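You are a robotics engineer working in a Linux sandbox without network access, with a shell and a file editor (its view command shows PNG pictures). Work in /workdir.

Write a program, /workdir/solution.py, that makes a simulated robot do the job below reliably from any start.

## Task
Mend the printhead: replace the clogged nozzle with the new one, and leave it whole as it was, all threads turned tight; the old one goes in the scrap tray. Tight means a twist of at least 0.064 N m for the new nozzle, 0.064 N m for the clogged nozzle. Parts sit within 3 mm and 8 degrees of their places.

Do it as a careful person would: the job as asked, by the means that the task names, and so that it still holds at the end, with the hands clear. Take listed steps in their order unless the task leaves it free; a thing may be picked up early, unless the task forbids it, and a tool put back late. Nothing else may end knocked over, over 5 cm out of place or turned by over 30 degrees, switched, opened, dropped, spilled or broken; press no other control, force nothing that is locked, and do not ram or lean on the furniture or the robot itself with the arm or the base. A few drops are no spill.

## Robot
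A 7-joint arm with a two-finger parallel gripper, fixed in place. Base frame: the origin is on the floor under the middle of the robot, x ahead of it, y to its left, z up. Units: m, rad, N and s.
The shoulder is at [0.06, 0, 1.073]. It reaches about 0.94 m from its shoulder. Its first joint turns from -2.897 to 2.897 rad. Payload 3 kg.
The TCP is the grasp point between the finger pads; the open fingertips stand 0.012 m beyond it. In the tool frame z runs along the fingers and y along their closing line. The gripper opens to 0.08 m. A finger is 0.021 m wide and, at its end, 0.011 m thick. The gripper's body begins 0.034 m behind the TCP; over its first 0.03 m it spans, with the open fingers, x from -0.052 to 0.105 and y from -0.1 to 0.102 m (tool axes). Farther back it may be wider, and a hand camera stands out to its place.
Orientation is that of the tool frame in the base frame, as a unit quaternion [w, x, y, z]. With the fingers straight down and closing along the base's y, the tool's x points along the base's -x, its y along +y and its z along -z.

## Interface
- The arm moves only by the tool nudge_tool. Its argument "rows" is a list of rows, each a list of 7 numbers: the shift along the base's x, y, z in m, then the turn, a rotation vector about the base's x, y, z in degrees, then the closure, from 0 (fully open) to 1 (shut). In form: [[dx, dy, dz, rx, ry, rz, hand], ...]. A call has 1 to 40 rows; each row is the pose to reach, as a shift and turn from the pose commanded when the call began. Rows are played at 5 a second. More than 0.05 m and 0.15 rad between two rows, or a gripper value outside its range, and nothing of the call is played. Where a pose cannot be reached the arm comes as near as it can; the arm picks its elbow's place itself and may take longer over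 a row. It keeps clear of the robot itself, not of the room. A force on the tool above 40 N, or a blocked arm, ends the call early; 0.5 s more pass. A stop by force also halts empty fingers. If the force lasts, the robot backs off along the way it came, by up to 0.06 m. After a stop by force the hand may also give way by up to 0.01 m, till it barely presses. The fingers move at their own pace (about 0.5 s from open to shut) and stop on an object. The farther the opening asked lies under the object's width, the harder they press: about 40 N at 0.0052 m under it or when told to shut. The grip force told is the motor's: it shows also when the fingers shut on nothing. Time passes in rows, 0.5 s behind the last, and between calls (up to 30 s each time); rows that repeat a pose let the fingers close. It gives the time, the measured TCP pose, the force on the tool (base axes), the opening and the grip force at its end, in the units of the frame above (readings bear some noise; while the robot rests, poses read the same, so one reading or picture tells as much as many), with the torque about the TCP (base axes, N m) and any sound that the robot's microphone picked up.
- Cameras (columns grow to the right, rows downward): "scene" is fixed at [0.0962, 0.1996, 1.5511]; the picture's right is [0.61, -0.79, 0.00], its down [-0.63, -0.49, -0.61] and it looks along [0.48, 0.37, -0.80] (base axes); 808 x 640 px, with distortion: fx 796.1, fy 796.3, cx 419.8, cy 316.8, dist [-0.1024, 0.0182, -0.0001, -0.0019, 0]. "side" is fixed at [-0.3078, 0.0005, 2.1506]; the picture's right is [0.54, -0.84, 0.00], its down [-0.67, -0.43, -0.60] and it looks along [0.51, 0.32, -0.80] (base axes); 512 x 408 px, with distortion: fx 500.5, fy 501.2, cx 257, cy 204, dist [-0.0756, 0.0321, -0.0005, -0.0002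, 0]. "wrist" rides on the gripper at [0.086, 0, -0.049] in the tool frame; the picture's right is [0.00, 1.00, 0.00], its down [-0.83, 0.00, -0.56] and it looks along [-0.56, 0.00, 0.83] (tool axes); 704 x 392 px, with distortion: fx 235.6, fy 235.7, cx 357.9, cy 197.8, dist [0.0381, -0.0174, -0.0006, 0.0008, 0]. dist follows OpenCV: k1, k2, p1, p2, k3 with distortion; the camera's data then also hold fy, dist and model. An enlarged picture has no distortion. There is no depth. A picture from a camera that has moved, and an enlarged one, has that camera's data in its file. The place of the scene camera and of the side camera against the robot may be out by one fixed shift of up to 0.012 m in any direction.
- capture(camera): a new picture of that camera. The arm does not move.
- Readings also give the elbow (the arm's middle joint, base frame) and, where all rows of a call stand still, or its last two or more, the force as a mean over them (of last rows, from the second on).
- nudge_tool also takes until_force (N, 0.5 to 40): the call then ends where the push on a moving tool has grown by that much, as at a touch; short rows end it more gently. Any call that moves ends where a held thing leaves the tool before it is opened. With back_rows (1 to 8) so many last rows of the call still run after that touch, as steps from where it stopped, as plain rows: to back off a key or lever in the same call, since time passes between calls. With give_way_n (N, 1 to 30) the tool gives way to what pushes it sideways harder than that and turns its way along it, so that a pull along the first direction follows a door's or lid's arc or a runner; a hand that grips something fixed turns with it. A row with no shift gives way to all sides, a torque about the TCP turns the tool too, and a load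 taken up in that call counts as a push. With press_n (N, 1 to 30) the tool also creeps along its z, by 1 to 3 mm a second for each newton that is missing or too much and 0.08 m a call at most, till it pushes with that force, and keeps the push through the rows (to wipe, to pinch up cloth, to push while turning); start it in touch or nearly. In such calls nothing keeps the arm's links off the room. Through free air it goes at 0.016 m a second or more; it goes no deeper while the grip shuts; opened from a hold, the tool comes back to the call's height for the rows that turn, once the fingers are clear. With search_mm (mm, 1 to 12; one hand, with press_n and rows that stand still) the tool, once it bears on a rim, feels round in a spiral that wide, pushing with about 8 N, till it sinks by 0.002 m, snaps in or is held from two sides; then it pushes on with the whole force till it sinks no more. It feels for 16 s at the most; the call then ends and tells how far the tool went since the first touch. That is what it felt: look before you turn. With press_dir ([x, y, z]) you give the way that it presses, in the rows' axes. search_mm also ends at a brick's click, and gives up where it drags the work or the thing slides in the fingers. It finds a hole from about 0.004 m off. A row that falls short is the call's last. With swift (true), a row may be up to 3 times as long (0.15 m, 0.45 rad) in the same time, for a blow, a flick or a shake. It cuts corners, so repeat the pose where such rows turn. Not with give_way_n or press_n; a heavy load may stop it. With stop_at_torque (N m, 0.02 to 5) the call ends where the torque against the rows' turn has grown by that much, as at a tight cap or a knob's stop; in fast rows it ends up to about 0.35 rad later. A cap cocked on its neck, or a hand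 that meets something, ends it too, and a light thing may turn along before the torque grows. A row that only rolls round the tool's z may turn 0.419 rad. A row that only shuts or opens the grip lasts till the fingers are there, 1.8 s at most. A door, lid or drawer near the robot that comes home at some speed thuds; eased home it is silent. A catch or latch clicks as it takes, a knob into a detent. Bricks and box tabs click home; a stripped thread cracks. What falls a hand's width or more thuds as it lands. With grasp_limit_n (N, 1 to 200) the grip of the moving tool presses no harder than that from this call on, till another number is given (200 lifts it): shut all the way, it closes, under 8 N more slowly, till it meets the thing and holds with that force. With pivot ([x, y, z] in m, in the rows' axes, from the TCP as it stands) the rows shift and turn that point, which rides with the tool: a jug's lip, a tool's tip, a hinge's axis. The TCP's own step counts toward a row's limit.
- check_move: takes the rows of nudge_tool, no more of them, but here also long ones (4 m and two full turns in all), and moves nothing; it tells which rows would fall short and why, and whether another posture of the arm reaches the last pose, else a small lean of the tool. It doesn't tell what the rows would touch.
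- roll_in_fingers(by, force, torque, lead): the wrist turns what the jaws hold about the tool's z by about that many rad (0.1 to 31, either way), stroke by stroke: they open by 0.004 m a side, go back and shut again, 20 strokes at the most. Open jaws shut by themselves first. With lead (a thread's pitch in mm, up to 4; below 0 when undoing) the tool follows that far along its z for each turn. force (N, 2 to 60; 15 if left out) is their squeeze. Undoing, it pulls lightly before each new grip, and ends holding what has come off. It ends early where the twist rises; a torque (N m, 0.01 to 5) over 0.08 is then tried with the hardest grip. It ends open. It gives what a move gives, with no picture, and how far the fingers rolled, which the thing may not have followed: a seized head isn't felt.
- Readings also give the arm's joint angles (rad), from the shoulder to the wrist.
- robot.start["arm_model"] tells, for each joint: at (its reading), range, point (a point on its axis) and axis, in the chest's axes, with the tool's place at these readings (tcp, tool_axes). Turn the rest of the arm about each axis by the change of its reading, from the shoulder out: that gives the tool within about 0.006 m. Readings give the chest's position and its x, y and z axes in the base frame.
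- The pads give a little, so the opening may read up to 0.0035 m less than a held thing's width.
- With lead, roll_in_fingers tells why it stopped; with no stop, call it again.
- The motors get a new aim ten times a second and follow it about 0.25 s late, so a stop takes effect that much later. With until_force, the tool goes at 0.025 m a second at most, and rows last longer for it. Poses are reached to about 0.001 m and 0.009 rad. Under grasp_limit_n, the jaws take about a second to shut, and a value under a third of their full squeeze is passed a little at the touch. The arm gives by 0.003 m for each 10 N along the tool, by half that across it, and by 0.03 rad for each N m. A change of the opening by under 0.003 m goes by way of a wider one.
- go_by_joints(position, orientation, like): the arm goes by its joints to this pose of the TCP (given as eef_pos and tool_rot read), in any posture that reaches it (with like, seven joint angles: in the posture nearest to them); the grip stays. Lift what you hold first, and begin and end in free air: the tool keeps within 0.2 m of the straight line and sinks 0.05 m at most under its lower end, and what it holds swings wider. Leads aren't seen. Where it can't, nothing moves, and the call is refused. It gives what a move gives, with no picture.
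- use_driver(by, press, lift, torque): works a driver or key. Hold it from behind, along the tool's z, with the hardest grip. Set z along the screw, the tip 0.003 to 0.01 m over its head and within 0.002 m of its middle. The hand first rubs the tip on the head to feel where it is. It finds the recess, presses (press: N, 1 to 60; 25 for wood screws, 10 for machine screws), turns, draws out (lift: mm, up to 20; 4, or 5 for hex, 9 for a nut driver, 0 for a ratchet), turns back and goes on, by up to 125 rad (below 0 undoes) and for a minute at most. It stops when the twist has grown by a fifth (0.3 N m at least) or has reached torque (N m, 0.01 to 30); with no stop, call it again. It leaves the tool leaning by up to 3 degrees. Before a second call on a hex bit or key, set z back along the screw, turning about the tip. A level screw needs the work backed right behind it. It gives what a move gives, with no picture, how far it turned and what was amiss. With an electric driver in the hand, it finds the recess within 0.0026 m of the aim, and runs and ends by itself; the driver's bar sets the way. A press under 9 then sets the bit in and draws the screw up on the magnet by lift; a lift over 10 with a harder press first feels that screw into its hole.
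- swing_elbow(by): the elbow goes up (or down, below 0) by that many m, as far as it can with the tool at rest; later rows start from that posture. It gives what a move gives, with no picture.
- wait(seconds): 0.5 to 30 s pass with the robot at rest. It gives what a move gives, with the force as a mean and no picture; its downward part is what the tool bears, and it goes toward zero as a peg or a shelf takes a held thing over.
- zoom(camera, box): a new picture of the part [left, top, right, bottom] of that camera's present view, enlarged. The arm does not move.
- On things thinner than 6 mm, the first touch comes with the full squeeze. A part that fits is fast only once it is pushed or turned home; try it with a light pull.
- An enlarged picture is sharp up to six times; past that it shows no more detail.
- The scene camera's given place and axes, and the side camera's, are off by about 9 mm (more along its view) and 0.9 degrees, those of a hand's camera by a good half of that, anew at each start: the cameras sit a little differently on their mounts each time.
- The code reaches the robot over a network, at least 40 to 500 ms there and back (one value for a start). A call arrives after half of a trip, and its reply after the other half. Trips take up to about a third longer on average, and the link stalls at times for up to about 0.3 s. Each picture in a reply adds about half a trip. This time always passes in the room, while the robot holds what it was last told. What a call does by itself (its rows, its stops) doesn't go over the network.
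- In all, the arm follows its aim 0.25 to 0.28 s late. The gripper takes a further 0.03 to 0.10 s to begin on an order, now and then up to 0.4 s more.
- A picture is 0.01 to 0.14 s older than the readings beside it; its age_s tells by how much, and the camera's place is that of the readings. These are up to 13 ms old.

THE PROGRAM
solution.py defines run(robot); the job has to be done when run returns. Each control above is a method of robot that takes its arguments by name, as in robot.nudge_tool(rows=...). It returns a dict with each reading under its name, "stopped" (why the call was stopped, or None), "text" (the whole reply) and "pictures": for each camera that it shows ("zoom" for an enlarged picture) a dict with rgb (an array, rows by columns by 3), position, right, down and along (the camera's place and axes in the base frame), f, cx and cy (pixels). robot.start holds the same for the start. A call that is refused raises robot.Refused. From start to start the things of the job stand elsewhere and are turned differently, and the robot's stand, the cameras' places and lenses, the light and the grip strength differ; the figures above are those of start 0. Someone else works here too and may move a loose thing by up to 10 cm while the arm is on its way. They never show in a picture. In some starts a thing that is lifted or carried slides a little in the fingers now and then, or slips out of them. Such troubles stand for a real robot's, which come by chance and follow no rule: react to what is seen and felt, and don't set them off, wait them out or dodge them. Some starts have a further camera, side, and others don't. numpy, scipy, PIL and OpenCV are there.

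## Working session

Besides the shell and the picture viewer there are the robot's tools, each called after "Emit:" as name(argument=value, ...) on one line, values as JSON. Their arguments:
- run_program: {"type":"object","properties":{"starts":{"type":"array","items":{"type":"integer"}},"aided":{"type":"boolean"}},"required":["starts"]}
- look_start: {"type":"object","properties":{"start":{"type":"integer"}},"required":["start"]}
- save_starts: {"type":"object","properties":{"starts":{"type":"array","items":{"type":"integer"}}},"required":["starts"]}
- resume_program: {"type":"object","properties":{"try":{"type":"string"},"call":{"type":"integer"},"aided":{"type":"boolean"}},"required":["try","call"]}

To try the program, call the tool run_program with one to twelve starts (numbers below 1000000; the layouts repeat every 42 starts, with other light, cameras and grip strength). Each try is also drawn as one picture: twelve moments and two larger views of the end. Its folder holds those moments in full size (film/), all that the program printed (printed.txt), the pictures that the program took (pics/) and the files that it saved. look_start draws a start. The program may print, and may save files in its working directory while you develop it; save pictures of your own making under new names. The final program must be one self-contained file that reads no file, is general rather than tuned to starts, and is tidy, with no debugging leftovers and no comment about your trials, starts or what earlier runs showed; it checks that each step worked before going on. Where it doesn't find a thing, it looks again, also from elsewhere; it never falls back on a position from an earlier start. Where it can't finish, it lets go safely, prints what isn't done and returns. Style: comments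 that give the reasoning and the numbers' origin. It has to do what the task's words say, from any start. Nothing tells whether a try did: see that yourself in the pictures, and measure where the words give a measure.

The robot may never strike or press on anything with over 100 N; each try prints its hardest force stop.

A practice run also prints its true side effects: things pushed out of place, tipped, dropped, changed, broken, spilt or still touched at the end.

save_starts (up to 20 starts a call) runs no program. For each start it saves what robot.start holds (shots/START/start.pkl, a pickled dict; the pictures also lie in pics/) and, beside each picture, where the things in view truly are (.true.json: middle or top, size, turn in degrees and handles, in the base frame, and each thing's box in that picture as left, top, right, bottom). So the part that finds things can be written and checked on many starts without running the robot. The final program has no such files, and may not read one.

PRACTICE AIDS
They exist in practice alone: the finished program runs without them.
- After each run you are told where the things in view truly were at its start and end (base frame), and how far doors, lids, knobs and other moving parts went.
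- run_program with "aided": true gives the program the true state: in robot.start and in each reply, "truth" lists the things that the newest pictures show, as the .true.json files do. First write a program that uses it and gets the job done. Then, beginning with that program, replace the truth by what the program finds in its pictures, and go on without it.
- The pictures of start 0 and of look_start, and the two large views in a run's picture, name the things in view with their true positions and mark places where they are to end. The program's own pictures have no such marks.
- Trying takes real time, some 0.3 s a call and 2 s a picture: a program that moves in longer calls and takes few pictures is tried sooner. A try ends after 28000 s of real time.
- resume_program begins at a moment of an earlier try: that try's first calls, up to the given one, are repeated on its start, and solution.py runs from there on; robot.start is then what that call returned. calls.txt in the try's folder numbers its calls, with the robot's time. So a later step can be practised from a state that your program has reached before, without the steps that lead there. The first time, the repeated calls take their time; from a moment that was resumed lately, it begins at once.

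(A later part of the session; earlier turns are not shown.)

```bash
cd /workdir && cat dev/p4_hand.py
```

```text
# ------------------------------------------------------------------------------------ looking and handling

SPARE_OPENING = 0.018  # 9 mm beside a thing for each finger
SURVEY_HEIGHT = 0.31   # above the table: the fingertips pass 0.03 m over the cards


class HandCamera:
    def __init__(self, robot, arm):
        self.robot, self.arm, self.lens = robot, arm, Lens()
        self.first, self.first_pose = View(robot.start["pictures"]["wrist"], self.lens), arm.pose
        self.offset = self.first.given_rot.inv().apply(self.first.given_p - arm.p)

    def view(self, picture):
        fingers = [self.arm.p + self.arm.rot.apply(part) for part in finger_parts(self.arm.opening)]
        view = View(picture, self.lens, fingers)
        # The place that comes with a picture is up to 0.7 mm out; the TCP's reading is steadier.
        view.given_p = self.arm.p + view.given_rot.apply(self.offset)
        return view

    def wide(self):
        return self.view(self.robot.capture(camera="wrist")["pictures"]["wrist"])

    def close_up(self, point, half):
        """An enlarged picture that shows `half` m to each side of a point."""
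        point = Pose(point).seen_from(*self.arm.pose).carried_by(*self.first_pose).p
        size = self.first.size
        extent = size / 2 * np.clip(2 * half * self.first.f / self.first.depth(point) / size[1], 1 / 6, 1)
        middle = np.clip(self.first.project(point), extent, size - extent)
        box = [int(n) for n in (*(middle - extent), *(middle + extent))]
        return self.view(self.robot.zoom(camera="wrist", box=box)["pictures"]["zoom"])

    def eye(self, p, rot):
        return Pose(self.first.pose()[0]).seen_from(*self.first_pose).carried_by(p, rot).p


def closed_end(pose, views):
    """Above 0 if the cover's axis points to its closed end. Only that end has a dark hole of radius 4.5 mm with
    brighter blue all round it. The hole is sought 3 mm either way along the axis, to allow for the pose's error."""
    votes = 0.0
    for view in views:
        for end in (1, -1):
            facing = end * pose.axis @ unit(view.pose()[0] - pose.p - end * COVER.top * pose.axis)
            if facing > 0.15:
                circles = rings([(end * COVER.top + h, r) for h in np.arange(-0.003, 0.003, 0.0003) for r in (0.002, 0.008)])
                blue = np.log(sample(view.rgb[..., 2], view.project(pose.place(circles)).reshape(-1, 60, 2)) + 8)
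                contrast = (np.percentile(blue[1::2], 10, axis=1) - np.median(blue[::2], axis=1)).max()
                votes += end * facing * np.clip(contrast - 0.2, -0.2, 0.4)
    return votes


def identify(shape, point, views):
    """The pose of a thing near a point, however it lies, and the share of its outline that was found."""
    near = [(count, p) for p, count in sightings(shape, views) if np.linalg.norm(p - point) < 0.04]
    if near:
        point = max(near, key=lambda sighting: sighting[0] - 20 * np.linalg.norm(sighting[1] - point))[1]
    # Seen from above, a nozzle's outline is the same either way up; but it can't stand on its tip.
    lowest = -1 if shape is COVER else -0.45
    axes = [flat(a) * np.cos(e) + np.sin(e) * UP for e, n in ((90, 1), (45, 8), (15, 16), (0, 24), (-15, 16), (-45, 8), (-90, 1))
            for e in np.radians([e]) for a in np.arange(n) * 2 * np.pi / n]
    guesses = sorted((Pose(point - shape.middle * axis, turn_between(UP, axis)) for axis in axes if axis[2] >= lowest),
                     key=lambda pose: -sum(overlap(shape, pose, view) for view in views))
    fits = []
    for guess in guesses:
        if len(fits) < 3 and all(angle_between(guess.axis, tried.axis) > 0.6 for tried, _, _ in fits):
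            basis = shifts_along(np.eye(3), 0.01) + turns_about(across(guess.axis), 0.4)
            fits.append((guess, *fit(shape, guess, views, basis)))
    pose, share = max((result[1:] for result in fits), key=lambda result: result[1] * (result[0].axis[2] >= lowest))
    if shape is COVER and closed_end(pose, views) < 0:
        turned = Pose(pose.p, turn_between(UP, -pose.axis))
        return fit(shape, turned, views, shifts_along(np.eye(3), 0.01) + turns_about(across(pose.axis), 0.4), 0.003)
    return pose, share


class Hand:
    """Finds, picks up and sets down loose things without touching anything else."""

    def __init__(self, robot):
        self.arm = Arm(robot)
        self.camera = HandCamera(robot, self.arm)
        self.room = None
        self.held = self.grasp = None  # the shape in the fingers and its pose in the tool frame
        self.last = {}                 # each shape's last known pose
        self.held_as = {}              # and its turn in the tool frame when it was let go
        self.blocked = []              # the poses in which the fingers met something unforeseen

    # ---- moving

    def clearance(self, p, rot):
        """The room that the hand's body and the wrist have to spare in a pose, less 5 mm for the map's errors."""
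        z = rot.apply(UP)
        side = -UP - 0.5 * flat(bearing(p))
        wrist = p - WRIST_BACK * z + WRIST_ASIDE * unit(side - (side @ z) * z)
        body = np.vstack([p + rot.apply(HAND), wrist + 0.055 * np.vstack([np.eye(3), -np.eye(3)])])
        return min(self.room.gap(body), body[:, 2].min() - self.room.table) - 0.005

    def load(self, p, rot):
        """The fingers and what they hold, as points."""
        points = [finger_points(self.arm.opening)] + ([self.grasp.place(self.held.body)] if self.held else [])
        return p + rot.apply(np.vstack(points))

    def choose(self, options, opening=None):
        """The best of some (cost, p, rot): in reach, with room to spare and with little roll. The fingers, if their
        opening is given, feel their way, so a lack of room for them is only a cost."""
        ranked, p = [], self.room.middle
        for cost, p, rot in options:
            roll, reach = roll_and_lean(p, rot)[0], spare_reach(p, rot)
            if not (ROLLS[0] < roll < ROLLS[1] and reach > 0.002):
                continue
            gap = self.clearance(p, rot)
            if gap < 0:
                continue
            cost += 0.02 * abs(roll) + 5 * max(0, 0.012 - reach) + 30 * max(0, 0.012 - gap)
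            if opening:
                finger_gap = self.room.gap(p + rot.apply(finger_points(opening)))
                cost += 60 * max(0, 0.007 - finger_gap) + (2 if finger_gap == 0 else 0)
            cost += 3 * sum(np.linalg.norm(p - q) < 0.01 and (rot * r.inv()).magnitude() < 0.3 for q, r in self.blocked)
            ranked.append((cost, p, rot))
        for _, *pose in sorted(ranked, key=lambda option: option[0])[:25]:
            if self.arm.can_reach(*pose):
                return pose
        raise NoRoom(p)

    def feel(self):
        """Notices an empty grip. A nozzle that has slid to its tip still keeps the fingers 7 mm apart."""
        if self.held and not 0.003 < self.arm.opening < 2 * self.held.radius + 0.006:
            lost, self.held = self.held, None
            self.last[lost] = self.grasp.carried_by(*self.arm.pose)
            raise Setback(f"the {lost.name} is not in the fingers")

    def play(self, poses, **options):
        done = self.arm.play(poses, **options)
        self.feel()
        if not done:
            raise Setback(f"the arm was stopped: {self.arm.stopped}")

    def travel(self, p, rot, rest=0):
        """Up, across and down, no higher than is needed, so that a thing that slips doesn't fall far.
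        Rows of rest let the arm come to a standstill for a picture."""
        start, goal = self.arm.pose, (p, rot)
        for height in np.arange(min(start[0][2], p[2]), self.room.table + 0.34, 0.012):
            first, last = (within_reach(q + max(0, height - q[2]) * UP, r) for q, r in (start, goal))
            way = line(first, last)
            if all(self.passes(*pose) for pose in [first] + line(first, last, 0.015)):
                break
        # A repeated row lets the arm, which follows 0.25 s late, finish rising before it goes across.
        rise = line(start, first, 0.015) + [first] if first[0][2] > start[0][2] + 0.002 else []
        sink = [last] + line(last, goal, 0.012) if np.linalg.norm(last[0] - p) > 0.001 else []
        self.play(rise + way + sink + [goal] * rest)

    def passes(self, p, rot):
        """Things moved since the last survey are up to 0.041 m tall, so nothing travels lower than 0.05 m."""
        load = self.load(p, rot)
        return load[:, 2].min() > self.room.table + 0.05 and self.room.gap(load) > 0.01 \
            and self.clearance(p, rot) > 0.008

    def lower(self, p, rot, slack, force=3.5):
        """Goes down till it touches something (the force's noise is 0.5 N), which may be `slack` before the end."""
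        self.arm.move(p, rot, step=0.005, until_force=force)
        self.feel()
        if self.arm.p[2] - p[2] > slack:
            self.blocked.append((p, rot))
            raise Setback("the hand met something on its way down")

    def rise(self, height):
        self.play(line(self.arm.pose, within_reach(self.arm.p + height * UP, self.arm.rot), 0.008))

    # ---- looking

    def survey(self, place, height):
        """Four pictures a few cm apart, from high up on the robot's side of a place."""
        out, side = flat(bearing(place)), flat(bearing(place) + np.pi / 2)
        middle = np.append((SHOULDER + np.clip(apart(place, SHOULDER) - 0.16, 0.35, 0.68) * out)[:2], height)
        rot, views = tool_rolled(middle, 0), []
        if self.room:
            self.travel(middle, rot)
        else:
            above = np.append(self.arm.p[:2], max(height, self.arm.p[2])), self.arm.rot
            self.play(line(self.arm.pose, above) + line(above, (middle, rot)))
        for offset in (0 * out, 0.05 * side, 0.04 * out, -0.05 * side):
            self.play(line(self.arm.pose, (middle + offset, rot)) + [(middle + offset, rot)] * 2)
            views.append(self.camera.wide())
        return views

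    def map(self, place):
        views = self.survey(place, self.room.table + SURVEY_HEIGHT)
        self.room.update(views)
        return views

    def look_around(self, point, count=3, half=0.04):
        """Close-ups of a point from different sides, none of them hidden by what stands around."""
        options = []
        for roll in np.radians(np.arange(-90, 151, 30)):
            rot = tool_rolled(point, roll)
            for back in np.arange(0, 0.13, 0.02):
                p = point - back * flat(bearing(point))
                p, _ = within_reach(np.append(p[:2], max(point[2] + 0.055, self.room.table + 0.115) + back / 3), rot)
                if self.passes(p, rot):
                    eye = self.camera.eye(p, rot)
                    sight = point + unit(eye - point) * np.arange(0.035, 0.12, 0.005)[:, None]
                    ahead = rot.inv().apply(point - eye)
                    if -0.1 < -ahead[0] / ahead[2] < 1.3:  # between the picture's top and the fingers
                        options.append((roll, p, rot, unit(eye - point), min(self.room.gap(sight), 0.012)))
                        break
        if len(options) < 2:
            raise NoRoom(point)

        def worth(chosen):
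            spread = min(angle_between(a[3], b[3]) for a, b in combinations(chosen, 2))
            return min(spread, 0.6) + sum(30 * o[4] - 0.02 * abs(o[0]) for o in chosen)

        chosen, views = max(combinations(options, min(count, len(options))), key=worth), []
        now = roll_and_lean(*self.arm.pose)[0]
        for _, p, rot, _, _ in chosen if abs(chosen[0][0] - now) < abs(chosen[-1][0] - now) else chosen[::-1]:
            self.travel(p, rot, rest=3)
            views.append(self.camera.close_up(point, half))
        return views

    def inspect(self, shape, point):
        """The thing's exact pose, if it is at that point."""
        views = self.look_around(point)
        pose, share = identify(shape, point, views)
        if share < 0.45:  # the right thing gives 0.6 or more, a wrong pose 0.3
            return None
        # Within 4 degrees, which is the error, it stands upright.
        return self.remember(shape, Pose(pose.p) if pose.axis[2] > 0.997 else pose)

    def remember(self, shape, pose):
        """A thing's turn about its own axis can't be seen, so the one last known is kept."""
        if shape in self.last:
            pose = Pose(pose.p, turn_between(self.last[shape].axis, pose.axis) * self.last[shape].rot)
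        self.last[shape] = pose
        return pose

    def find(self, shape):
        """Surveys the place where the thing was last, then the places around, and inspects what has its colour."""
        last = self.last[shape].p if shape in self.last else self.room.middle
        out, side = flat(bearing(last)), flat(bearing(last) + np.pi / 2)
        self.arm.open_to(FULL_OPENING)
        for offset in (0 * out, 0.15 * side, -0.15 * side, 0.13 * out, -0.13 * out):
            spots = [p for p, _ in sightings(shape, self.map(last + offset))
                     if -0.008 < p[2] - self.room.table < 0.125 and apart(p, self.room.middle) < 0.45]
            # Pictures on a card are told by their height above the table.
            spots = [p for p in spots if p[2] - self.room.table < 0.05 or apart(p, self.room.middle) < 0.04]
            for spot in sorted(spots, key=lambda p: apart(p, last))[:3]:
                pose = self.inspect(shape, spot)
                if pose:
                    return pose
        raise GiveUp(f"the {shape.name} can't be found")

    def regard(self):
        """Measures how the thing sits in the fingers. The pads leave it free to slide and to tip between them."""
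        shape, (x, y, z) = self.held, self.arm.rot.apply(np.eye(3))
        pose = self.grasp.carried_by(*self.arm.pose)
        view = self.camera.close_up(pose.p + 0.005 * z, 0.04)
        down = -UP - (-UP @ y) * y
        guesses = [(2 * abs(slide) + 0.05 * abs(tip), Pose(pose.p + slide * down, Rotation.from_rotvec(tip * y) * pose.rot))
                   for slide in np.arange(-0.006, 0.03, 0.002) for tip in np.arange(-3, 4) * 0.2]
        _, guess = max(guesses, key=lambda g: overlap(shape, g[1], view) - g[0])
        seen, share = fit(shape, guess, [view], shifts_along([x, z], 0.002) + turns_about([y], 0.1))
        # From one side, depth and tilt are good to 2 mm and 5 degrees; smaller changes are left to the sense of touch.
        if share > 0.25 and (np.linalg.norm(seen.p - pose.p) > 0.0025 or angle_between(seen.axis, pose.axis) > 0.1):
            self.grasp = seen.seen_from(*self.arm.pose)

    # ---- handling

    def grasps(self, shape, pose):
        """Grasps with the closing line level and across the thing's axis. The cost is the angle between axis and
        fingers, by which the hand will have to lean over the printhead: up to 75 degrees with the camera on top,
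        35 with it below. Other grasps only serve to lay the thing down better."""
        upright = abs(pose.axis[2]) > 0.99
        # An upright thing is best held as it was before; then it can go back turned as it was.
        heading = (pose.rot * self.held_as.get(shape, pose.rot).inv()).apply(X) if upright else pose.axis
        for turn in np.radians(np.arange(-180, 180, 15 if upright else 180)):
            yaw = np.arctan2(heading[1], heading[0]) + turn
            liking = 0.2 * abs(turn) if upright and shape is COVER else 0
            for pitch in np.radians(np.arange(-40, 41, 10 if upright else 5)):
                rot = tool_down(yaw, pitch)
                axis = rot.inv().apply(pose.axis)
                p = pose.p - shape.hold * rot.apply(UP)
                p[2] += max(0, self.room.table + 0.001 - (p + rot.apply(finger_points(0)))[:, 2].min())
                if (pose.p - p) @ rot.apply(UP) < 0.0095:  # still on the pads
                    yield liking + (abs(tilt_of(axis)) if can_mount(axis) else 3 + 0.2 * abs(pitch)), p, rot

    def pick(self, shape, pose):
        opening = 2 * shape.radius + SPARE_OPENING
        self.room.erase(pose.place(shape.body))
        p, rot = self.choose(self.grasps(shape, pose), opening)
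        tips = (p + rot.apply(finger_points(opening)))[:, 2].min()
        above = within_reach(p + (pose.place(shape.body)[:, 2].max() + 0.012 - tips) * UP, rot)
        self.arm.open_to(FULL_OPENING)
        self.room.add(pose.place(shape.body))
        self.travel(*above)
        self.room.erase(pose.place(shape.body))
        self.arm.settle(*above)
        # A last look, since someone may have moved it meanwhile.
        seen, share = fit(shape, pose, [self.camera.close_up(pose.p, 0.035)], shifts_along([X, Y], 0.003), 0.004)
        if share < 0.3 or apart(seen.p, pose.p) > 0.002:
            raise Setback(f"the {shape.name} is no longer where it was seen")
        self.arm.open_to(opening)
        self.lower(p, rot, 0.003)
        if not self.arm.stopped:
            self.arm.settle(p, rot)
        self.arm.grip(shape.force)
        self.take_hold(shape, pose)

    def take_hold(self, shape, pose):
        grasp = pose.seen_from(*self.arm.pose)
        self.held, self.grasp = shape, Pose(grasp.p * [1, 0, 1], grasp.rot)
        self.feel()

    def let_go(self):
        shape, self.held = self.held, None
        self.last[shape], self.held_as[shape] = self.grasp.carried_by(*self.arm.pose), self.grasp.rot
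        self.arm.open_to(2 * shape.radius + SPARE_OPENING)

    def placing(self, foot, rot):
        """The TCP's place that puts the held thing's lowest point on `foot`, or its middle over it if it is level."""
        body = rot.apply(self.grasp.place(self.held.body))
        lowest = min(body[:, 2].min(), rot.apply(finger_points(self.arm.opening))[:, 2].min() - 0.001)
        base = body[body[:, 2] < body[:, 2].min() + 0.004].mean(axis=0)
        return foot - np.append(base[:2], lowest)

    def hover(self, options):
        """Goes above the best of some (cost, foot, rot) at which to set the held thing down, and gives these two."""
        p, rot = self.choose([(cost, self.placing(foot, rot), rot) for cost, foot, rot in options],
                             2 * self.held.radius + SPARE_OPENING)
        foot = p - self.placing(np.zeros(3), rot)
        self.travel(*within_reach(p + 0.055 * UP, rot))
        self.regard()
        return foot, rot

    def set_down(self, foot, rot):
        shape = self.held
        self.lower(self.placing(foot, rot) - 0.004 * UP, rot, 0.011, force=2.5)
        self.let_go()
        self.rise(0.05)
        self.room.add(self.last[shape].place(shape.body))

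    def bare_spots(self):
        """Places on the table near the printhead, those with the most room first, each with its cost."""
        plane = self.room.plane(self.room.table)[::3, ::3].reshape(-1, 3)
        free, distance = self.room.free[::3, ::3].ravel(), apart(plane, self.room.middle)
        cost = 1.5 * distance - 10 * np.minimum(free, 0.075) + 10 * np.maximum(apart(plane, SHOULDER) - 0.77, 0)
        spots = []
        for i in np.argsort(cost):
            if free[i] > 0.025 and distance[i] < 0.22 and all(apart(plane[i], p) > 0.04 for p, _ in spots + self.blocked):
                spots.append((plane[i], cost[i]))
        return spots[:4]

    def park(self):
        """Puts the held thing on bare table: upright if it can stand, else lying with its tip toward the robot,
        which is the easiest way to pick it up for mounting."""
        options, stands = [], self.held is COVER and abs(tilt_of(self.grasp.axis)) < 0.6
        for spot, cost in self.bare_spots():
            for yaw in np.radians(np.arange(0, 360, 20)):
                for pitch in [tilt_of(self.grasp.axis)] if stands else np.radians(np.arange(-40, 51, 10)):
                    rot = tool_down(yaw, pitch)
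                    axis = rot.apply(self.grasp.axis)
                    options.append((cost + (0 if stands else 2 * abs(axis[2]) + 0.5 * axis @ flat(bearing(spot))), spot, rot))
        foot, rot = self.hover(options)
        if stands:  # makes up for a slide on the way
            rot = turn_between(rot.apply(self.grasp.axis), UP) * rot
        self.set_down(foot, rot)


def tilt_of(axis):
    """The angle of a held thing's axis (in the tool frame) from the fingers' line; above 0 toward the camera."""
    return np.arctan2(axis[0], -axis[2])


def can_mount(axis):
    return -0.62 < tilt_of(axis) < 1.32
```

```bash
cd /workdir && cat dev/p5_job.py
```

```text
# ----------------------------------------------------------------------------------------------- the job

# Heights on the printhead, from the middle of the seated cover.
TABLE, HEATER_TOP, NOZZLE_SEAT = -0.078, 0.002, 0.008
# How far each thing goes down from its first touch to its seat: the stem's length; the cover's rim past the tip.
DEPTH = {NEW: 0.02, OLD: 0.02, COVER: 0.043}
PITCH_MM = 1.0     # the thread rises 3.5 mm in its 3.5 turns
TURN_HOLD = 0.008  # turned from this high, a seated nozzle leaves 2 mm between fingertips and heater
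TIGHT = 0.12       # N m: the 0.064 asked for, and well over twice the torque reading's noise
ATTEMPTS = 12


class Job(Hand):
    def __init__(self, robot):
        super().__init__(robot)
        self.robot = robot
        self.seat = self.tray = None
        self.cover_touched = self.old_loose = False

    def seated(self, shape):
        return Pose(self.seat + (0 if shape is COVER else NOZZLE_SEAT) * UP)

    def rise_of(self, shape, pose):
        """How far above its seat a thing sits upright on the printhead; infinite if it doesn't."""
        on = apart(pose.p, self.seat) < 0.005 and pose.axis[2] > 0.985
        return pose.p[2] - self.seated(shape).p[2] if on else np.inf

    def persist(self, step):
        """Repeats a step, which first looks how things stand, till it finds its work done."""
        trouble = None
        for attempt in range(ATTEMPTS):
            try:
                if trouble:
                    print(f"Trying again: {trouble}.")
                    self.back_off()
                if isinstance(trouble, NoRoom):
                    self.map(trouble.place + 0.04 * flat(2.4 * attempt))  # from a new side each time
                trouble = None
                if step():
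                    return
            except (Setback, self.robot.Refused) as error:
                trouble = error
        raise GiveUp(f"it did not work in {ATTEMPTS} attempts")

    def back_off(self):
        """Frees the hand after a setback; a thing that is held well stays in it."""
        if not self.held:
            self.arm.open_to(min(FULL_OPENING, max(self.arm.opening + 0.012, 0.034)))
        if self.room and self.arm.p[2] < self.room.table + 0.15:
            self.arm.move(*within_reach(self.arm.p + 0.04 * UP, self.arm.rot), step=0.008, until_force=15)
        self.arm.unwind()

    # ---- the printhead

    def places_to_search(self):
        pictures = self.robot.start["pictures"]
        yield from cover_guesses([View(picture, Lens()) for picture in pictures.values()])[:2]
        # Then from where the arm stands now, with the hand's camera turned to all sides.
        views = []
        for roll in (-1.5, 0, 1.5, 3):
            self.arm.move(self.arm.p, tool_rolled(self.arm.p, roll))
            views.append(self.camera.wide())
        for camera in set(pictures) - {"wrist"}:
            views.append(View(self.robot.capture(camera=camera)["pictures"][camera], Lens()))
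        yield from cover_guesses(views)[:4]

    def find_printhead(self):
        height = max(self.arm.p[2], SHOULDER[2] - 0.02)
        for place in self.places_to_search():
            for _ in range(2):
                self.camera.lens.gain = None  # the colour cast is taken from a picture full of table
                views = self.survey(place, max(height, place[2] + TABLE + SURVEY_HEIGHT))
                # The real cover's outline agrees with all four pictures to 0.9, a printed one's to 0.7.
                covers = [(np.mean([overlap(COVER, Pose(p), view) for view in views]), p)
                          for p, count in sightings(COVER, views) if count > 2]
                agreement, cover = max(covers, key=lambda c: c[0], default=(0, None))
                if agreement < 0.78:
                    break
                if apart(cover, place) < 0.08:
                    self.calibrate(cover, views)
                    return True
                place = cover
        raise GiveUp("the printhead can't be found")

    def calibrate(self, cover, survey):
        """The camera sits some mm off its given place. Seen with the hand rolled and leant, the bolted cover gives
        both that error and its own place, to about 0.3 mm."""
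        self.set_up(cover, survey)
        views, out = [], flat(bearing(cover))
        for roll, lean, back, height in ((0, 0, 0.03, 0.13), (-75, 0, 0.02, 0.065), (0, 25, 0.01, 0.065),
                                         (120, 25, 0.02, 0.09), (75, 0, 0.02, 0.065), (0, 0, 0, 0.055)):
            p = cover - back * out + height * UP
            self.travel(*within_reach(p, tool_rolled(p, np.radians(roll), np.radians(lean))), rest=3)
            views.append(self.camera.close_up(cover, 0.04))
        pose, share = fit(COVER, Pose(cover), views, shifts_along(np.eye(3), 0.02), 0.012, self.camera.lens)
        if share < 0.5:
            raise Setback("the cover's outline doesn't fit the pictures")
        self.set_up(pose.p, survey)
        self.tray = Tray.seen_in(survey, self.room)

    def set_up(self, cover, survey):
        self.seat, self.room = cover, Room(cover, cover[2] + TABLE)
        self.room.fixed = cover + rings([(HEATER_TOP, 0.006), (HEATER_TOP, 0.012), (-0.02, 0.016), (-0.03, 0.02)])
        self.room.update(survey)
        self.room.add(self.seated(COVER).place(COVER.body))
        self.last[COVER], self.last[OLD] = self.seated(COVER), self.seated(OLD)

    def locate(self, shape):
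        """A thing's pose. If it was last near the printhead, it is first sought on there, home or not."""
        seated = self.seated(shape)
        if shape in self.last and apart(self.last[shape].p, self.seat) < 0.05:
            self.arm.open_to(FULL_OPENING)
            views = self.look_around(seated.p + 0.004 * UP, count=2)
            guess = max((Pose(seated.p + rise * UP) for rise in np.arange(0, 0.026, 0.002)),
                        key=lambda pose: sum(overlap(shape, pose, view) for view in views))
            pose, share = fit(shape, guess, views, shifts_along(np.eye(3), 0.003) + turns_about([X, Y], 0.05), 0.004)
            if share > 0.55 and self.rise_of(shape, pose) < np.inf:
                return self.remember(shape, pose)
        return self.find(shape)

    def reach_over(self, shape, height):
        """Brings the open fingers round a thing on the printhead, along its axis, to a height above its seat."""
        p = self.seated(shape).p + height * UP
        p, rot = self.choose([(0, p, tool_rolled(p, roll)) for roll in np.radians(np.arange(-90, 181, 15))])
        self.arm.open_to(2 * shape.radius + SPARE_OPENING)
        above = p + (shape.top + 0.012) * UP  # the fingertips level with its top
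        self.travel(*within_reach(above + 0.012 * UP, rot))
        self.arm.settle(*within_reach(above, rot))
        self.lower(p, rot, 0.002)
        self.arm.settle(p, rot)

    def lift_off(self, shape, pose):
        """Grips a thing on the printhead and draws it straight up, till it is 0.01 m clear of what it sat on."""
        self.arm.grip(shape.force)
        self.take_hold(shape, pose)
        self.room.erase(self.seated(shape).place(shape.body))
        if shape is COVER:
            self.room.add(self.seated(OLD).place(OLD.body))
        height = self.seated(shape).p[2] + DEPTH[shape] + 0.01 - pose.p[2]
        self.play(line(self.arm.pose, (self.arm.p + height * UP, self.arm.rot), 0.004))
        self.arm.unwind()
        self.regard()

    def take(self, shape, pose):
        rise = self.rise_of(shape, pose)
        if rise < np.inf:
            self.reach_over(shape, rise + shape.hold)
            self.lift_off(shape, pose)
        else:
            self.pick(shape, pose)
            self.rise(0.05)
            self.regard()

    def mounting(self, rise, rot):
        """The tool's pose near `rot` that holds the thing upright, `rise` above its seat."""
        rot = turn_between(rot.apply(self.grasp.axis), UP) * rot
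        return self.seated(self.held).p + rise * UP - rot.apply(self.grasp.p), rot

    def mount(self, most, force):
        """Brings the held thing down onto the printhead, feels round for the way in and presses it on.
        Lets go once it is less than `most` above its seat. What is held badly for that is laid down anew instead."""
        shape, options = self.held, []
        if not can_mount(self.grasp.axis):
            return self.park()
        for turn in np.radians(np.arange(-180, 180, 15)):
            p, rot = self.mounting(0.002, Rotation.from_rotvec(turn * UP) * self.grasp.rot.inv())
            # The cover is round, but it goes back turned as it was where the hand has room for that.
            options.append((0.5 * abs(turn) if shape is COVER else 0, p, rot))
        _, rot = self.choose(options)
        self.travel(*within_reach(*self.mounting(DEPTH[shape] + 0.024, rot)))  # high enough even after a slide
        planned = self.grasp
        self.regard()
        if angle_between(planned.axis, self.grasp.axis) > 0.15:
            raise Setback(f"the {shape.name} has tipped in the fingers")
        self.arm.settle(*self.mounting(DEPTH[shape] + 0.003, rot))
        self.feel()
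        self.arm.stay(3, press_n=force, press_dir=[0, 0, -1], search_mm=5)
        self.feel()
        if self.grasp.carried_by(*self.arm.pose).p[2] - self.seated(shape).p[2] > most:
            raise Setback(f"the {shape.name} did not go onto the printhead")
        self.let_go()
        self.rise(0.045)
        self.room.add(self.last[shape].place(shape.body))

    # ---- the tray

    def find_tray(self):
        """Looks round from above where it was, which is over the table in case the nozzle slips; then surveys."""
        tray, self.tray, views = self.tray, None, []
        if tray:
            self.room.erase(tray.walls)
            for roll in (0, 1.5, 3, -1.5):
                p = tray.pose.p + 0.15 * UP
                self.travel(*within_reach(p, tool_rolled(p, roll)), rest=1)
                views.append(self.camera.wide())
                self.tray = Tray.seen_in(views, self.room)
                if self.tray:
                    break
        side = flat(bearing(self.seat) + np.pi / 2)
        for offset in (0, 0.18, -0.18):
            self.tray = self.tray or Tray.seen_in(self.map(self.seat + offset * side), self.room)
        if not self.tray:
            raise GiveUp("the scrap tray can't be found")

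    def lay_in_tray(self):
        """Set down aslant, its foot to one side, a nozzle tips over and lies in the middle of the tray."""
        self.room.add(self.tray.walls)
        options = []
        for yaw in self.tray.pose.rot.as_rotvec()[2] + np.radians(np.arange(0, 360, 15)):
            for pitch in np.radians(np.arange(-40, 41, 10)):
                rot = tool_down(yaw, pitch)
                axis = rot.apply(self.grasp.axis)
                foot = self.tray.pose.p + Tray.FLOOR * UP
                if 0.2 < axis[2] < 0.99:
                    foot = foot - 0.022 * unit(axis * [1, 1, 0])
                options.append((2 * max(abs(axis[2]), 0.85) + 0.05 * abs(pitch), foot, rot))
        foot, rot = self.hover(options)
        if self.tray.still_there(self.camera.wide()):
            self.set_down(foot, rot)
        else:
            self.find_tray()

    # ---- the steps

    def take_cover_off(self):
        if not self.held:
            pose = self.locate(COVER) if self.cover_touched else self.seated(COVER)
            self.cover_touched = True
            if pose.p[2] < self.room.table + 0.05:  # it has dropped, and lies too low to be in the hand's way
                return True
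            self.take(COVER, pose)
        self.park()
        return True

    def unscrew(self):
        if not self.tray:
            self.find_tray()  # with empty fingers
        for force in (25, 40, 60):
            if self.old_loose:
                return True
            self.reach_over(OLD, TURN_HOLD)
            for _ in range(2):  # one call's strokes may not be enough for the thread's 3.5 turns
                self.arm.roll(by=-3 * 2 * np.pi, force=force, lead=-PITCH_MM)
                if self.arm.opening < 2 * OLD.radius + 0.002:  # it ends holding what has come off, else open
                    self.old_loose = True
                    self.lift_off(OLD, Pose(self.arm.p - TURN_HOLD * UP))
                    return True
            self.rise(0.03)
            self.arm.unwind()
        raise GiveUp("the clogged nozzle doesn't come loose")

    def scrap_old(self):
        if not self.held:
            pose = self.locate(OLD)
            if not self.tray.holds(pose.place(OLD.body)) or not self.tray.still_there(self.camera.wide()):
                self.find_tray()
            if self.tray.holds(pose.place(OLD.body)):
                return True
            self.take(OLD, pose)
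        self.lay_in_tray()
        return False

    def fit_new(self):
        if not self.held:
            pose = self.locate(NEW)
            rise = self.rise_of(NEW, pose)
            if rise < 0.008:  # it rests on its thread, 3.5 mm up
                return self.tighten(rise)
            self.take(NEW, pose)
        self.mount(most=0.013, force=4)
        return False

    def tighten(self, rise):
        self.reach_over(NEW, TURN_HOLD + max(rise - 0.001, 0))
        rolled, stops = 0.0, 0
        while stops < 2 and rolled < 6 * 2 * np.pi:
            # One stop might be noise; it is tight when a second call stops without getting any farther.
            reply = self.arm.roll(by=2 * 2 * np.pi, force=25, lead=PITCH_MM, torque=TIGHT)
            rolled += max(reply["fingers rolled"], 0.5)
            stops = 0 if "torque" not in str(reply["stopped"]) else stops + 1 if reply["fingers rolled"] < 0.5 else 1
        # A stop long before the thread's end means that the nozzle has caught askew.
        home = rise - rolled / (2 * np.pi) * PITCH_MM / 1000 < 0.0025
        if stops == 2 and not home:
            self.arm.roll(by=-rolled - np.pi, force=40, lead=-PITCH_MM)
            self.arm.open_to(2 * NEW.radius + SPARE_OPENING)
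        self.rise(0.03)
        self.arm.unwind()
        return stops == 2 and home

    def put_cover_on(self):
        if not self.held:
            pose = self.locate(COVER)
            rise = self.rise_of(COVER, pose)
            if rise < 0.0012 and angle_between(pose.axis, UP) < 0.05:  # twice the measurement's errors
                return True
            if rise < 0.015:
                self.reach_over(COVER, rise + COVER.hold)
                self.arm.grip(2 * COVER.force)
                self.arm.stay(10, press_n=15)
                self.arm.open_to(2 * COVER.radius + SPARE_OPENING)
                self.rise(0.045)
                return False
            self.take(COVER, pose)
        # It snaps home at 5 to 10 N. Held aslant, it is only set on, and pressed home from above afterwards.
        self.mount(most=0.015, force=12 if abs(tilt_of(self.grasp.axis)) < 0.1 else 4)
        return False

    def withdraw(self):
        """Leaves the hand empty and clear of the work."""
        if self.held:
            self.map(self.seat)
            self.park()
        if self.room:
            p = self.seat - 0.16 * flat(bearing(self.seat)) + (TABLE + SURVEY_HEIGHT) * UP
            self.travel(p, tool_rolled(p, 0))
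        return True


def run(robot):
    job = Job(robot)
    steps = [("find the printhead", job.find_printhead),
             ("take the cover off", job.take_cover_off),
             ("unscrew the clogged nozzle", job.unscrew),
             ("put the clogged nozzle in the scrap tray", job.scrap_old),
             ("screw the new nozzle in tight", job.fit_new),
             ("put the cover back on", job.put_cover_on)]
    try:
        while steps:
            job.persist(steps[0][1])
            steps.pop(0)
        print("The printhead is mended.")
    except GiveUp as reason:
        print(f"Stopped, because {reason}. Not done: {'; '.join(name for name, _ in steps)}.")
    try:
        job.persist(job.withdraw)
    except GiveUp as reason:
        print(f"The hand is not clear of the work, because {reason}.")
```

```bash
cd /workdir && cat dev/p3_map.py dev/debug.py dev/fv.py mk.sh lg.sh dev/ed.py
```

```text
# ------------------------------------------------------------------------------------------- the surroundings

SMALL_THINGS = 0.13  # all that stands on the table is lower than this, but for the cards


def box_corners(xs, ys, zs):
    return np.array([[x, y, z] for x in xs for y in ys for z in zs])


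def finger_parts(opening):
    """The fingers as the hand's camera shows them, in the tool frame: pads and flaring shanks, with 1 mm to spare."""
    parts = []
    for side in (-1, 1):
        def slab(half_width, inner, outer, zs):
            return box_corners((-half_width, half_width), side * (opening / 2 + np.array([inner, outer])), zs)
        parts.append(slab(0.0095, -0.0005, 0.0135, (0.0102, -0.0098)))
        parts.append(np.vstack([slab(0.0105, 0.006, 0.0145, [-0.007]), slab(0.0115, 0.011, 0.028, [-0.022]),
                                slab(0.0115, 0.004, 0.028, [-0.036])]))
    return parts


def edge_points(views):
    """Points in space on the edges that the first view shows: each level plane is tried in turn, and a pixel
    lies on the one that makes the other views agree with it best. Plain surfaces give no points."""
    first = views[0]
    eye = first.pose()[0]
    width, height = (int(n) for n in first.size)
    corners = np.float32([[0.2, 0.1], [0.8, 0.1], [0.8, 0.6], [0.2, 0.6]]) * np.float32(first.size)
    base = max(np.linalg.norm(v.pose()[0] - eye) for v in views)
    # Steps of about a pixel of parallax, from the floor to 0.12 m under the camera.
    inverse = np.arange(1 / eye[2], 1 / 0.12, 0.8 / (first.f * base))

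    def detail(view):
        # Shadows move with the arm, so only the fine detail is compared.
        image = np.sqrt(view.rgb + 4)
        return image - cv2.GaussianBlur(image, (0, 0), 4)

    reference, others = detail(first), [(v, detail(v), 1 - v.hand_mask()) for v in views[1:]]
    slope = np.hypot(*(cv2.Sobel(reference, -1, *d, scale=1 / 8) for d in ((1, 0), (0, 1)))).max(axis=2)
    clear = cv2.erode(1 - first.hand_mask(), np.ones((7, 7), np.uint8), borderValue=0)
    rows, columns = np.nonzero((slope > 0.16) & (clear > 0))
    costs = np.full((len(inverse), len(rows)), 9.0, np.float32)
    flags = cv2.WARP_INVERSE_MAP | cv2.INTER_LINEAR
    for i, z in enumerate(eye[2] - 1 / inverse):
        total, count = np.zeros(len(rows)), np.zeros(len(rows))
        for view, image, shown in others:
            warp = cv2.getPerspectiveTransform(corners, np.float32(view.project(first.at_height(corners, z))))
            difference = cv2.absdiff(cv2.warpPerspective(image, warp, (width, height), flags=flags), reference)
            valid = cv2.warpPerspective(shown, warp, (width, height), flags=cv2.WARP_INVERSE_MAP)[rows, columns]
            total += cv2.blur(difference, (5, 5))[rows, columns].mean(axis=1) * valid
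            count += valid
        costs[i] = np.where(count >= 2, total / np.maximum(count, 1), 9.0)
    best, each = costs.argmin(axis=0).clip(1, len(inverse) - 2), np.arange(len(rows))
    low, before, after = costs[best, each], costs[best - 1, each], costs[best + 1, each]
    rival = np.where(np.abs(np.arange(len(inverse))[:, None] - best) > 3, costs, 9.0).min(axis=0)
    contrast = cv2.blur(np.abs(reference), (5, 5))[rows, columns].mean(axis=1)
    sure = (low < 0.65 * rival) & (low < 0.6 * contrast) & (np.maximum(before, after) < 9)
    between = (0.5 * (before - after) / np.maximum(before + after - 2 * low, 1e-6)).clip(-0.5, 0.5)
    z = eye[2] - 1 / (inverse[best] + between * (inverse[1] - inverse[0]))
    return first.at_height(np.column_stack([columns, rows])[sure], z[sure, None])


def without_strays(points, table):
    """Mismatches give lone points, or thin streaks high in the air; the table's own grain gives very low ones."""
    points = points[points[:, 2] > table + 0.006]
    tree = cKDTree(points)
    high = points[:, 2] > table + SMALL_THINGS
    cubes = cKDTree(np.unique(np.round(points, 2), axis=0))
    keep = tree.query_ball_point(points, 0.007, return_length=True) >= 6
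    keep[high] &= cubes.query_ball_point(points[high], 0.03, return_length=True) >= 16  # a streak fills about 10
    return points[keep]


def cards(points, table):
    """A card shows only its print, and that in part. Large leaning planes are filled in, up to a card's 0.27 m."""
    points, random = points[points[:, 2] > table + 0.03], np.random.default_rng(0)
    while len(points) > 400:
        a, b, c = points[random.integers(len(points), size=(3, 200))]
        normals = np.cross(b - a, c - a) + 1e-12
        normals /= np.linalg.norm(normals, axis=1, keepdims=True)
        close = np.abs(points @ normals.T - (a * normals).sum(axis=1)) < 0.004
        inside = close[:, close.sum(axis=0).argmax()]
        card, points = points[inside], points[~inside]
        middle = card.mean(axis=0)
        normal = np.linalg.svd(card - middle, full_matrices=False)[2][2]
        if len(card) < 400 or abs(normal[2]) > 0.7:
            return
        sideways = unit(np.cross(normal, UP))
        slope = np.cross(sideways, normal) / np.cross(sideways, normal)[2]
        # A card's print covers many squares of 1 cm above all the small things; things in a row by chance don't.
        squares = np.unique(np.round(np.column_stack([(card - middle) @ sideways, card[:, 2] - table]) * 100), axis=0)
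        columns, counts = np.unique(squares[:, 0], return_counts=True)
        columns = columns[counts >= 3] / 100
        if np.count_nonzero(squares[:, 1] > 100 * SMALL_THINGS) > 25 and len(columns) and abs(normal[2]) > 0.15:
            spots = box_corners(np.arange(columns[0] - 0.02, columns[-1] + 0.02, 0.004), np.arange(0, 0.27, 0.006), [0])
            yield middle + spots[:, :1] * sideways + (spots[:, 1:2] + table - middle[2]) * slope


def surface(xs, ys, zs, step):
    """Points all over a box."""
    grid = box_corners(*(np.linspace(a, b, int(np.ceil(abs(b - a) / step)) + 1) for a, b in (xs, ys, zs)))
    return grid[np.any(np.isclose(grid, grid.min(axis=0)) | np.isclose(grid, grid.max(axis=0)), axis=1)]


# The hand in the tool frame, with the task's spans: its body, the camera, and the wrist behind them.
HAND = np.vstack([surface((-0.052, 0.04), (-0.06, 0.06), (-0.1, -0.034), 0.01),
                  surface((-0.035, 0.035), (-0.102, 0.102), (-0.12, -0.034), 0.01),
                  surface((0.04, 0.105), (-0.025, 0.025), (-0.09, -0.034), 0.01),
                  surface((-0.055, 0.055), (-0.055, 0.055), (-0.27, -0.12), 0.03)])


def finger_points(opening):
    return np.vstack([surface((-0.0105, 0.0105), side * (opening / 2 + np.array(ys)), zs, 0.005)
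                      for side in (-1, 1) for ys, zs in (((0, 0.012), (-0.009, FINGERTIP)),
                                                         ((0.005, 0.02), (-0.016, -0.009)),
                                                         ((0.005, 0.027), (-0.034, -0.02)))])


class Room:
    """What stands on the table around the printhead. Each known point is taken as the top of a column."""

    CELL, CELLS, LEVEL, LEVELS = 0.003, 340, 0.004, 80

    def __init__(self, middle, table):
        self.middle, self.table = middle, table
        self.corner = middle[:2] - self.CELL * self.CELLS / 2
        self.points = np.zeros((0, 3))
        self.fixed = np.zeros((0, 3))
        self.free = self.beside = None

    def cells(self, points):
        return tuple(np.clip(np.round((points[:, :2] - self.corner) / self.CELL).astype(int), 0, self.CELLS - 1).T)

    def plane(self, z):
        """The middles of all cells at a height."""
        xs, ys = np.meshgrid(*(c + self.CELL * np.arange(self.CELLS) for c in self.corner), indexing="ij")
        return np.dstack([xs, ys, np.full_like(xs, z)])

    def update(self, views):
        """Takes in a survey; what it can't see stays as it was."""
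        first = views[0]
        points = without_strays(edge_points(views), self.table)
        old = self.points[~first.shows(self.points)]
        self.points, self.beside = np.vstack([old, points, *cards(points, self.table)]), None
        self.free = self.bare_table(first)

    def bare_table(self, view):
        """For each cell, how far it is from anything that isn't plain grey table top."""
        plane = self.plane(self.table)
        colour = np.log(cv2.GaussianBlur(sample(view.rgb, view.project(plane)), (0, 0), 1) + 8)
        slope = np.hypot(*(cv2.Sobel(colour, -1, *d, scale=1 / 8) for d in ((1, 0), (0, 1)))).max(axis=2)
        plain = (slope < 0.022) & (np.ptp(colour, axis=2) < 0.3) & view.shows(plane)
        labels, _ = ndimage.label(ndimage.binary_opening(plain, iterations=2))
        near = apart(plane, self.middle) < 0.15
        table = 1 + np.bincount(labels[near], minlength=2)[1:].argmax()
        return ndimage.distance_transform_edt(labels == table) * self.CELL

    def add(self, points):
        self.points, self.beside = np.vstack([self.points, points]), None

    def erase(self, points):
        """Takes a thing out, with the 7 mm by which a survey's points scatter about it."""
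        self.points, self.beside = self.points[cKDTree(points).query(self.points)[0] > 0.007], None

    def build(self):
        points = np.vstack([self.points, self.fixed])
        heights = np.zeros((self.CELLS, self.CELLS), np.float32)
        np.maximum.at(heights, self.cells(points), points[:, 2] - self.table)
        levels = (np.uint8(heights < self.LEVEL * (k + 0.5)) for k in range(self.LEVELS))
        self.beside = self.CELL * np.array([cv2.distanceTransform(empty, cv2.DIST_L2, 5) for empty in levels])

    def gap(self, points):
        """The least distance, up to 0.03 m, from these points to anything that stands on the table."""
        if self.beside is None:
            self.build()
        down = np.arange(8)[:, None]
        levels = np.floor((points[:, 2] - self.table) / self.LEVEL).astype(int) - down
        beside = self.beside[(levels.clip(0, self.LEVELS - 1), *self.cells(points))]
        return min(0.03, np.hypot(beside, down * self.LEVEL).min())


class Tray:
    """The scrap tray: 0.1 by 0.085 m, its rim 0.022 m and its floor 0.004 m above the table."""

    HALF, RIM, FLOOR = np.array([0.05, 0.0425]), 0.022, 0.004

    def __init__(self, middle, yaw):
        self.pose = Pose(middle, Rotation.from_rotvec(yaw * UP))
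        x, y = self.HALF
        box = surface((-x, x), (-y, y), (0.008, self.RIM), 0.004)
        self.walls = self.pose.place(box[np.any(np.isclose(np.abs(box[:, :2]), self.HALF), axis=1)])

    @classmethod
    def seen_in(cls, views, room):
        """The red patch of the tray's size, seen from above at half its height; a part of it may be hidden."""
        plane = room.plane(room.table + cls.RIM / 2)
        shown = np.array([view.shows(plane) for view in views])
        red = np.array([sample(view.mask("red"), view.project(plane)) > 0 for view in views]) & shown
        labels, count = ndimage.label(ndimage.binary_closing(2 * red.sum(axis=0) > shown.sum(axis=0), iterations=2))
        for label in 1 + np.argsort(-np.bincount(labels.ravel())[1:])[:3]:
            corners = cv2.boxPoints(cv2.minAreaRect(np.float32(plane[labels == label][:, :2])))
            short, long = sorted(np.diff(corners[:3], axis=0), key=np.linalg.norm)
            if np.all(np.abs(np.linalg.norm([long, short], axis=1) - 2 * cls.HALF - 0.004) < 0.018):
                return cls([*corners.mean(axis=0), room.table], np.arctan2(long[1], long[0]))
        return None

    def holds(self, points):
        local = self.pose.rot.inv().apply(points - self.pose.p)
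        return np.all(np.abs(local[:, :2]) < self.HALF + 0.003) and local[:, 2].min() < self.RIM - 0.008

    def still_there(self, view):
        floor = self.pose.place(box_corners(*(np.linspace(-h, h, 12) * 0.85 for h in self.HALF), [self.RIM / 2]))
        floor = floor[view.shows(floor)]
        return len(floor) < 20 or sample(view.mask("reddish"), view.project(floor)[None]).mean() > 0.75


# ---- development logging only
import pickle as _pk, time as _tm, functools as _ft, traceback as _tb
np.set_printoptions(suppress=True, precision=4, linewidth=200)
_LOG = open('log.txt', 'w'); _ST = dict(n=0, clock=0, truth={}, depth=0, dump=0)
def _w(*a): print(f"{_ST['n']:3d} {_ST['clock']:5.0f}" + ' ' * (1 + _ST['depth']), *a, file=_LOG, flush=True)
def _f(x):
    if isinstance(x, Pose): return f"P({np.round(x.p*1e3,1)} ax{np.round(x.axis,3)})"
    if isinstance(x, Shape): return x.name
    if isinstance(x, Rotation): return f"z{np.round(x.apply(UP),2)}x{np.round(x.apply(X),2)}"
    if isinstance(x, np.ndarray): return str(np.round(x*1e3,1)) if x.size < 4 else 'arr'
    if isinstance(x, (tuple, list)) and len(x) == 2 and isinstance(x[1], Rotation): return '(' + ', '.join(map(_f, x)) + ')'
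    if isinstance(x, list): return f'[{len(x)}]'
    if isinstance(x, float): return f'{x:.4f}'
    if isinstance(x, Tray): return 'Tray' + _f(x.pose.p)
    return str(x)[:40] if isinstance(x, (int, str, bool, type(None), np.bool_)) else '_'
def _wrap(owner, name):
    g = getattr(owner, name)
    @_ft.wraps(g)
    def h(*a, **k):
        _w('>', name, *[_f(x) for x in a[1:]]); _ST['depth'] += 1
        try:
            r = g(*a, **k)
        except Exception as e:
            _ST['depth'] -= 1; _w('!', name, repr(e)[:150]); raise
        _ST['depth'] -= 1
        if r is not None: _w('<', name, _f(r))
        if name in ('regard', 'take_hold'): _w('grasp', _f(a[0].grasp), 'tilt', round(np.degrees(tilt_of(a[0].grasp.axis)), 1), 'world', _f(a[0].grasp.carried_by(*a[0].arm.pose)), _tr(a[0].held))
        if name in ('inspect', 'locate'): _w('truth', _tr(a[1]))
        return r
    setattr(owner, name, h)
def _tr(shape):
    t = _ST['truth'].get({'cover': 'heater cover'}.get(shape.name, shape.name)) if shape else None
    return t and (t['centre'], 'tilt', t.get('tilt'), 'yaw', t.get('yaw'))
for _n in 'find_printhead calibrate locate reach_over mount lift_off take_cover_off unscrew find_tray scrap_old fit_new tighten put_cover_on choose survey inspect find regard pick take_hold set_down park lower'.split():
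    if hasattr(Job, _n): _wrap(Job, _n)
_choose = Job.choose
def _c(self, *a, **k):
    try: return _choose(self, *a, **k)
    except Setback:
        np.save(f"room{_ST['n']:03d}.npy", self.room.points); raise
Job.choose = _c
_update = Room.update
def _u(self, views):
    _update(self, views); np.savez_compressed(f"map{_ST['n']:03d}.npz", points=np.float32(self.points), free=np.float32(self.free), middle=self.middle)
Room.update = _u
_fit = fit
def fit(shape, pose, views, basis, reach=0.006, lens=None):
    r = _fit(shape, pose, views, basis, reach, lens); _w('fit', shape.name, len(views), _f(r[0]), round(r[1], 2))
    if not views[0].__dict__.get('dumped'):
        views[0].dumped = True; _ST['dump'] += 1
        _pk.dump(dict(shape=shape.name, guess=(pose.p, pose.rot.as_quat()), got=(r[0].p, r[0].rot.as_quat()), truth=_tr(shape), shift=views[0].lens.shift, grey=views[0].lens.grey, gain=views[0].lens.gain,
                      tool=_ST['tool'], views=[{k: (np.uint8(x.clip(0, 255)) if k == 'rgb' else x) for k, x in v.__dict__.items() if k not in ('lens', 'masks')} for v in views]), open(f"fit{_ST['n']:03d}.pkl", 'wb'))
    return r
class _Spy:
    def __init__(self, robot): self._r = robot; self.start = robot.start; self.Refused = robot.Refused
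    def __getattr__(self, name):
        def call(**k):
            r = getattr(self._r, name)(**k); _ST['n'] += 1; _ST['clock'] = r.get('clock', _ST['clock'])
            if 'eef_pos' in r: _ST['tool'] = (r['eef_pos'], r['tool_rot'], r['opening'])
            for t in r.get('truth') or []:
                if 'centre' in t:
                    o = _ST['truth'].get(t['name'])
                    if o and (np.linalg.norm(np.subtract(o['centre'], t['centre'])) > 0.0025 or abs(o.get('tilt', 0) - t.get('tilt', 0)) > 10): _w('~', t['name'], o['centre'], '->', t['centre'], 'tilt', t.get('tilt'))
                    _ST['truth'][t['name']] = t
            extra = {a: b for a, b in k.items() if a != 'rows'}
            if name in ('nudge_tool', 'roll_in_fingers') and (extra or r['stopped'] or r.get('heard')) or name == 'swing_elbow' or r.get('out of reach, approached as far as the arm can') or name == 'check_move' and r.get('would fall short'):
                _w('.', name[:5], extra, '->', r.get('eef_pos'), 'F', r.get('contact_force'), 'op', r.get('opening'), r.get('fingers rolled', ''), r.get('strokes', ''), r.get('heard', ''), '|', str(r['stopped'] or '')[:60] or str(r.get('would fall short') or r.get('out of reach, approached as far as the arm can') or '')[:90], r.get('joint angles') if name != 'nudge_tool' else '')
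            return r
        return call
_run = run
def run(robot):
    try: _run(_Spy(robot))
    except Exception: _w(_tb.format_exc()); print(_tb.format_exc()[-600:])
exec(open('/workdir/dev/all.py').read())
import pickle,sys,time
np.set_printoptions(suppress=True,precision=4,linewidth=180)
SH={s.name:s for s in (NEW,OLD,COVER)}
def ld(f):
    d=pickle.load(open(f,'rb')); lens=Lens(); lens.shift,lens.grey,lens.gain=d['shift'],d['grey'],d['gain']
    V=[]
    for x in d['views']:
        v=View.__new__(View); v.__dict__.update(x); v.rgb=v.rgb.astype(np.float32); v.lens=lens; v.masks={}; V.append(v)
    P=lambda k:Pose(d[k][0],Rotation.from_quat(d[k][1]))
    return SH[d['shape']],P('guess'),P('got'),V,d
def draw(shape,pose,v,w=420,mask=True,gain=1.5):
    im=np.uint8((v.rgb*gain).clip(0,255))[...,::-1].copy()
    if mask: cv2.drawContours(im,cv2.findContours(v.mask(shape.colour),1,1)[0],-1,(255,255,0),1)
    cv2.drawContours(im,cv2.findContours(v.hand_mask(),1,1)[0],-1,(255,0,255),1)
    if pose is not None:
        for q in v.project(pose.place(outline(shape,pose,v)[0])): cv2.circle(im,(int(round(q[0])),int(round(q[1]))),1,(0,255,0),-1)
    im=im[:,352-210:352+210]
    return cv2.resize(im,(w,int(w*390/420)),interpolation=cv2.INTER_AREA)
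def sheet(ims,cols=4,out='/workdir/c.png'):
    ims=ims+[ims[0]*0]*(-len(ims)%cols); cv2.imwrite(out,np.vstack([np.hstack(ims[i:i+cols]) for i in range(0,len(ims),cols)]))
if __name__=='__main__' and len(sys.argv)>2:
    ims=[]
    for n in sys.argv[2:]:
        s,g,p,V,d=ld(f'/workdir/runs/{sys.argv[1]}/fit{int(n):03d}.pkl'); ims+=[draw(s,p,v) for v in V]
    sheet(ims)
cd /workdir; cat dev/p1_arm.py dev/p2_vision.py dev/p2b_find.py dev/p3_map.py dev/p4_hand.py dev/p5_job.py > dev/all.py
if [ "$1" = final ]; then cp dev/all.py solution.py; else cat dev/all.py $@ dev/debug.py > solution.py; fi; python3 -m py_compile solution.py && wc -l solution.py
grep -v '> choose\|> survey\|< survey\|> lower\|> regard\|> take_hold\|> set_down\|> fetch\|< find ' /workdir/runs/$1/log.txt | awk -v a=${2:-0} -v b=${3:-9999} '$1>=a && $1<=b' | sed 's/  */ /g; s/\[ /[/g' | cut -c1-${4:-190}
def sub(f,a,b):
    f='/workdir/dev/'+f; s=open(f).read(); assert a in s,(f,a); open(f,'w').write(s.replace(a,b))
def cut(f,a,b,new):
    f='/workdir/dev/'+f; s=open(f).read(); i=s.index(a); j=s.index(b,i) if b else len(s); open(f,'w').write(s[:i]+new+s[j:])
```

```bash
cd /workdir && ls runs/021_start15 runs/021_start14 | head -120; grep -n "regard" runs/021_start1*/log.txt | cut -c1-220 | head -40
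```

```text
runs/021_start14:
calls.txt
film
film.png
fit021.pkl
fit033.pkl
fit036.pkl
fit054.pkl
fit057.pkl
fit077.pkl
fit094.pkl
fit101.pkl
fit107.pkl
fit110.pkl
fit121.pkl
fit151.pkl
fit158.pkl
fit166.pkl
fit169.pkl
fit180.pkl
log.txt
map009.npz
map021.npz
map071.npz
map088.npz
map145.npz
pics
printed.txt
solution.py

runs/021_start15:
calls.txt
film
film.png
fit021.pkl
fit034.pkl
fit037.pkl
fit055.pkl
fit058.pkl
fit078.pkl
fit095.pkl
fit102.pkl
fit110.pkl
fit113.pkl
fit124.pkl
fit154.pkl
fit161.pkl
fit168.pkl
fit171.pkl
fit182.pkl
log.txt
map009.npz
map021.npz
map072.npz
map089.npz
map148.npz
pics
printed.txt
solution.py
runs/021_start14/log.txt:19: 32    62    > regard
runs/021_start14/log.txt:26: 35    67    > regard
runs/021_start14/log.txt:47: 53   171    > regard
runs/021_start14/log.txt:56: 56   179   > regard
runs/021_start14/log.txt:104:106   263   > regard
runs/021_start14/log.txt:111:109   266    > regard
runs/021_start14/log.txt:158:165   445   > regard
runs/021_start14/log.txt:165:168   448    > regard
runs/021_start15/log.txt:19: 33    76    > regard
runs/021_start15/log.txt:26: 36    82    > regard
runs/021_start15/log.txt:46: 54   194    > regard
runs/021_start15/log.txt:55: 57   205   > regard
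runs/021_start15/log.txt:103:109   311   > regard
runs/021_start15/log.txt:110:112   315    > regard
runs/021_start15/log.txt:157:167   512   > regard
runs/021_start15/log.txt:164:170   517    > regard
```

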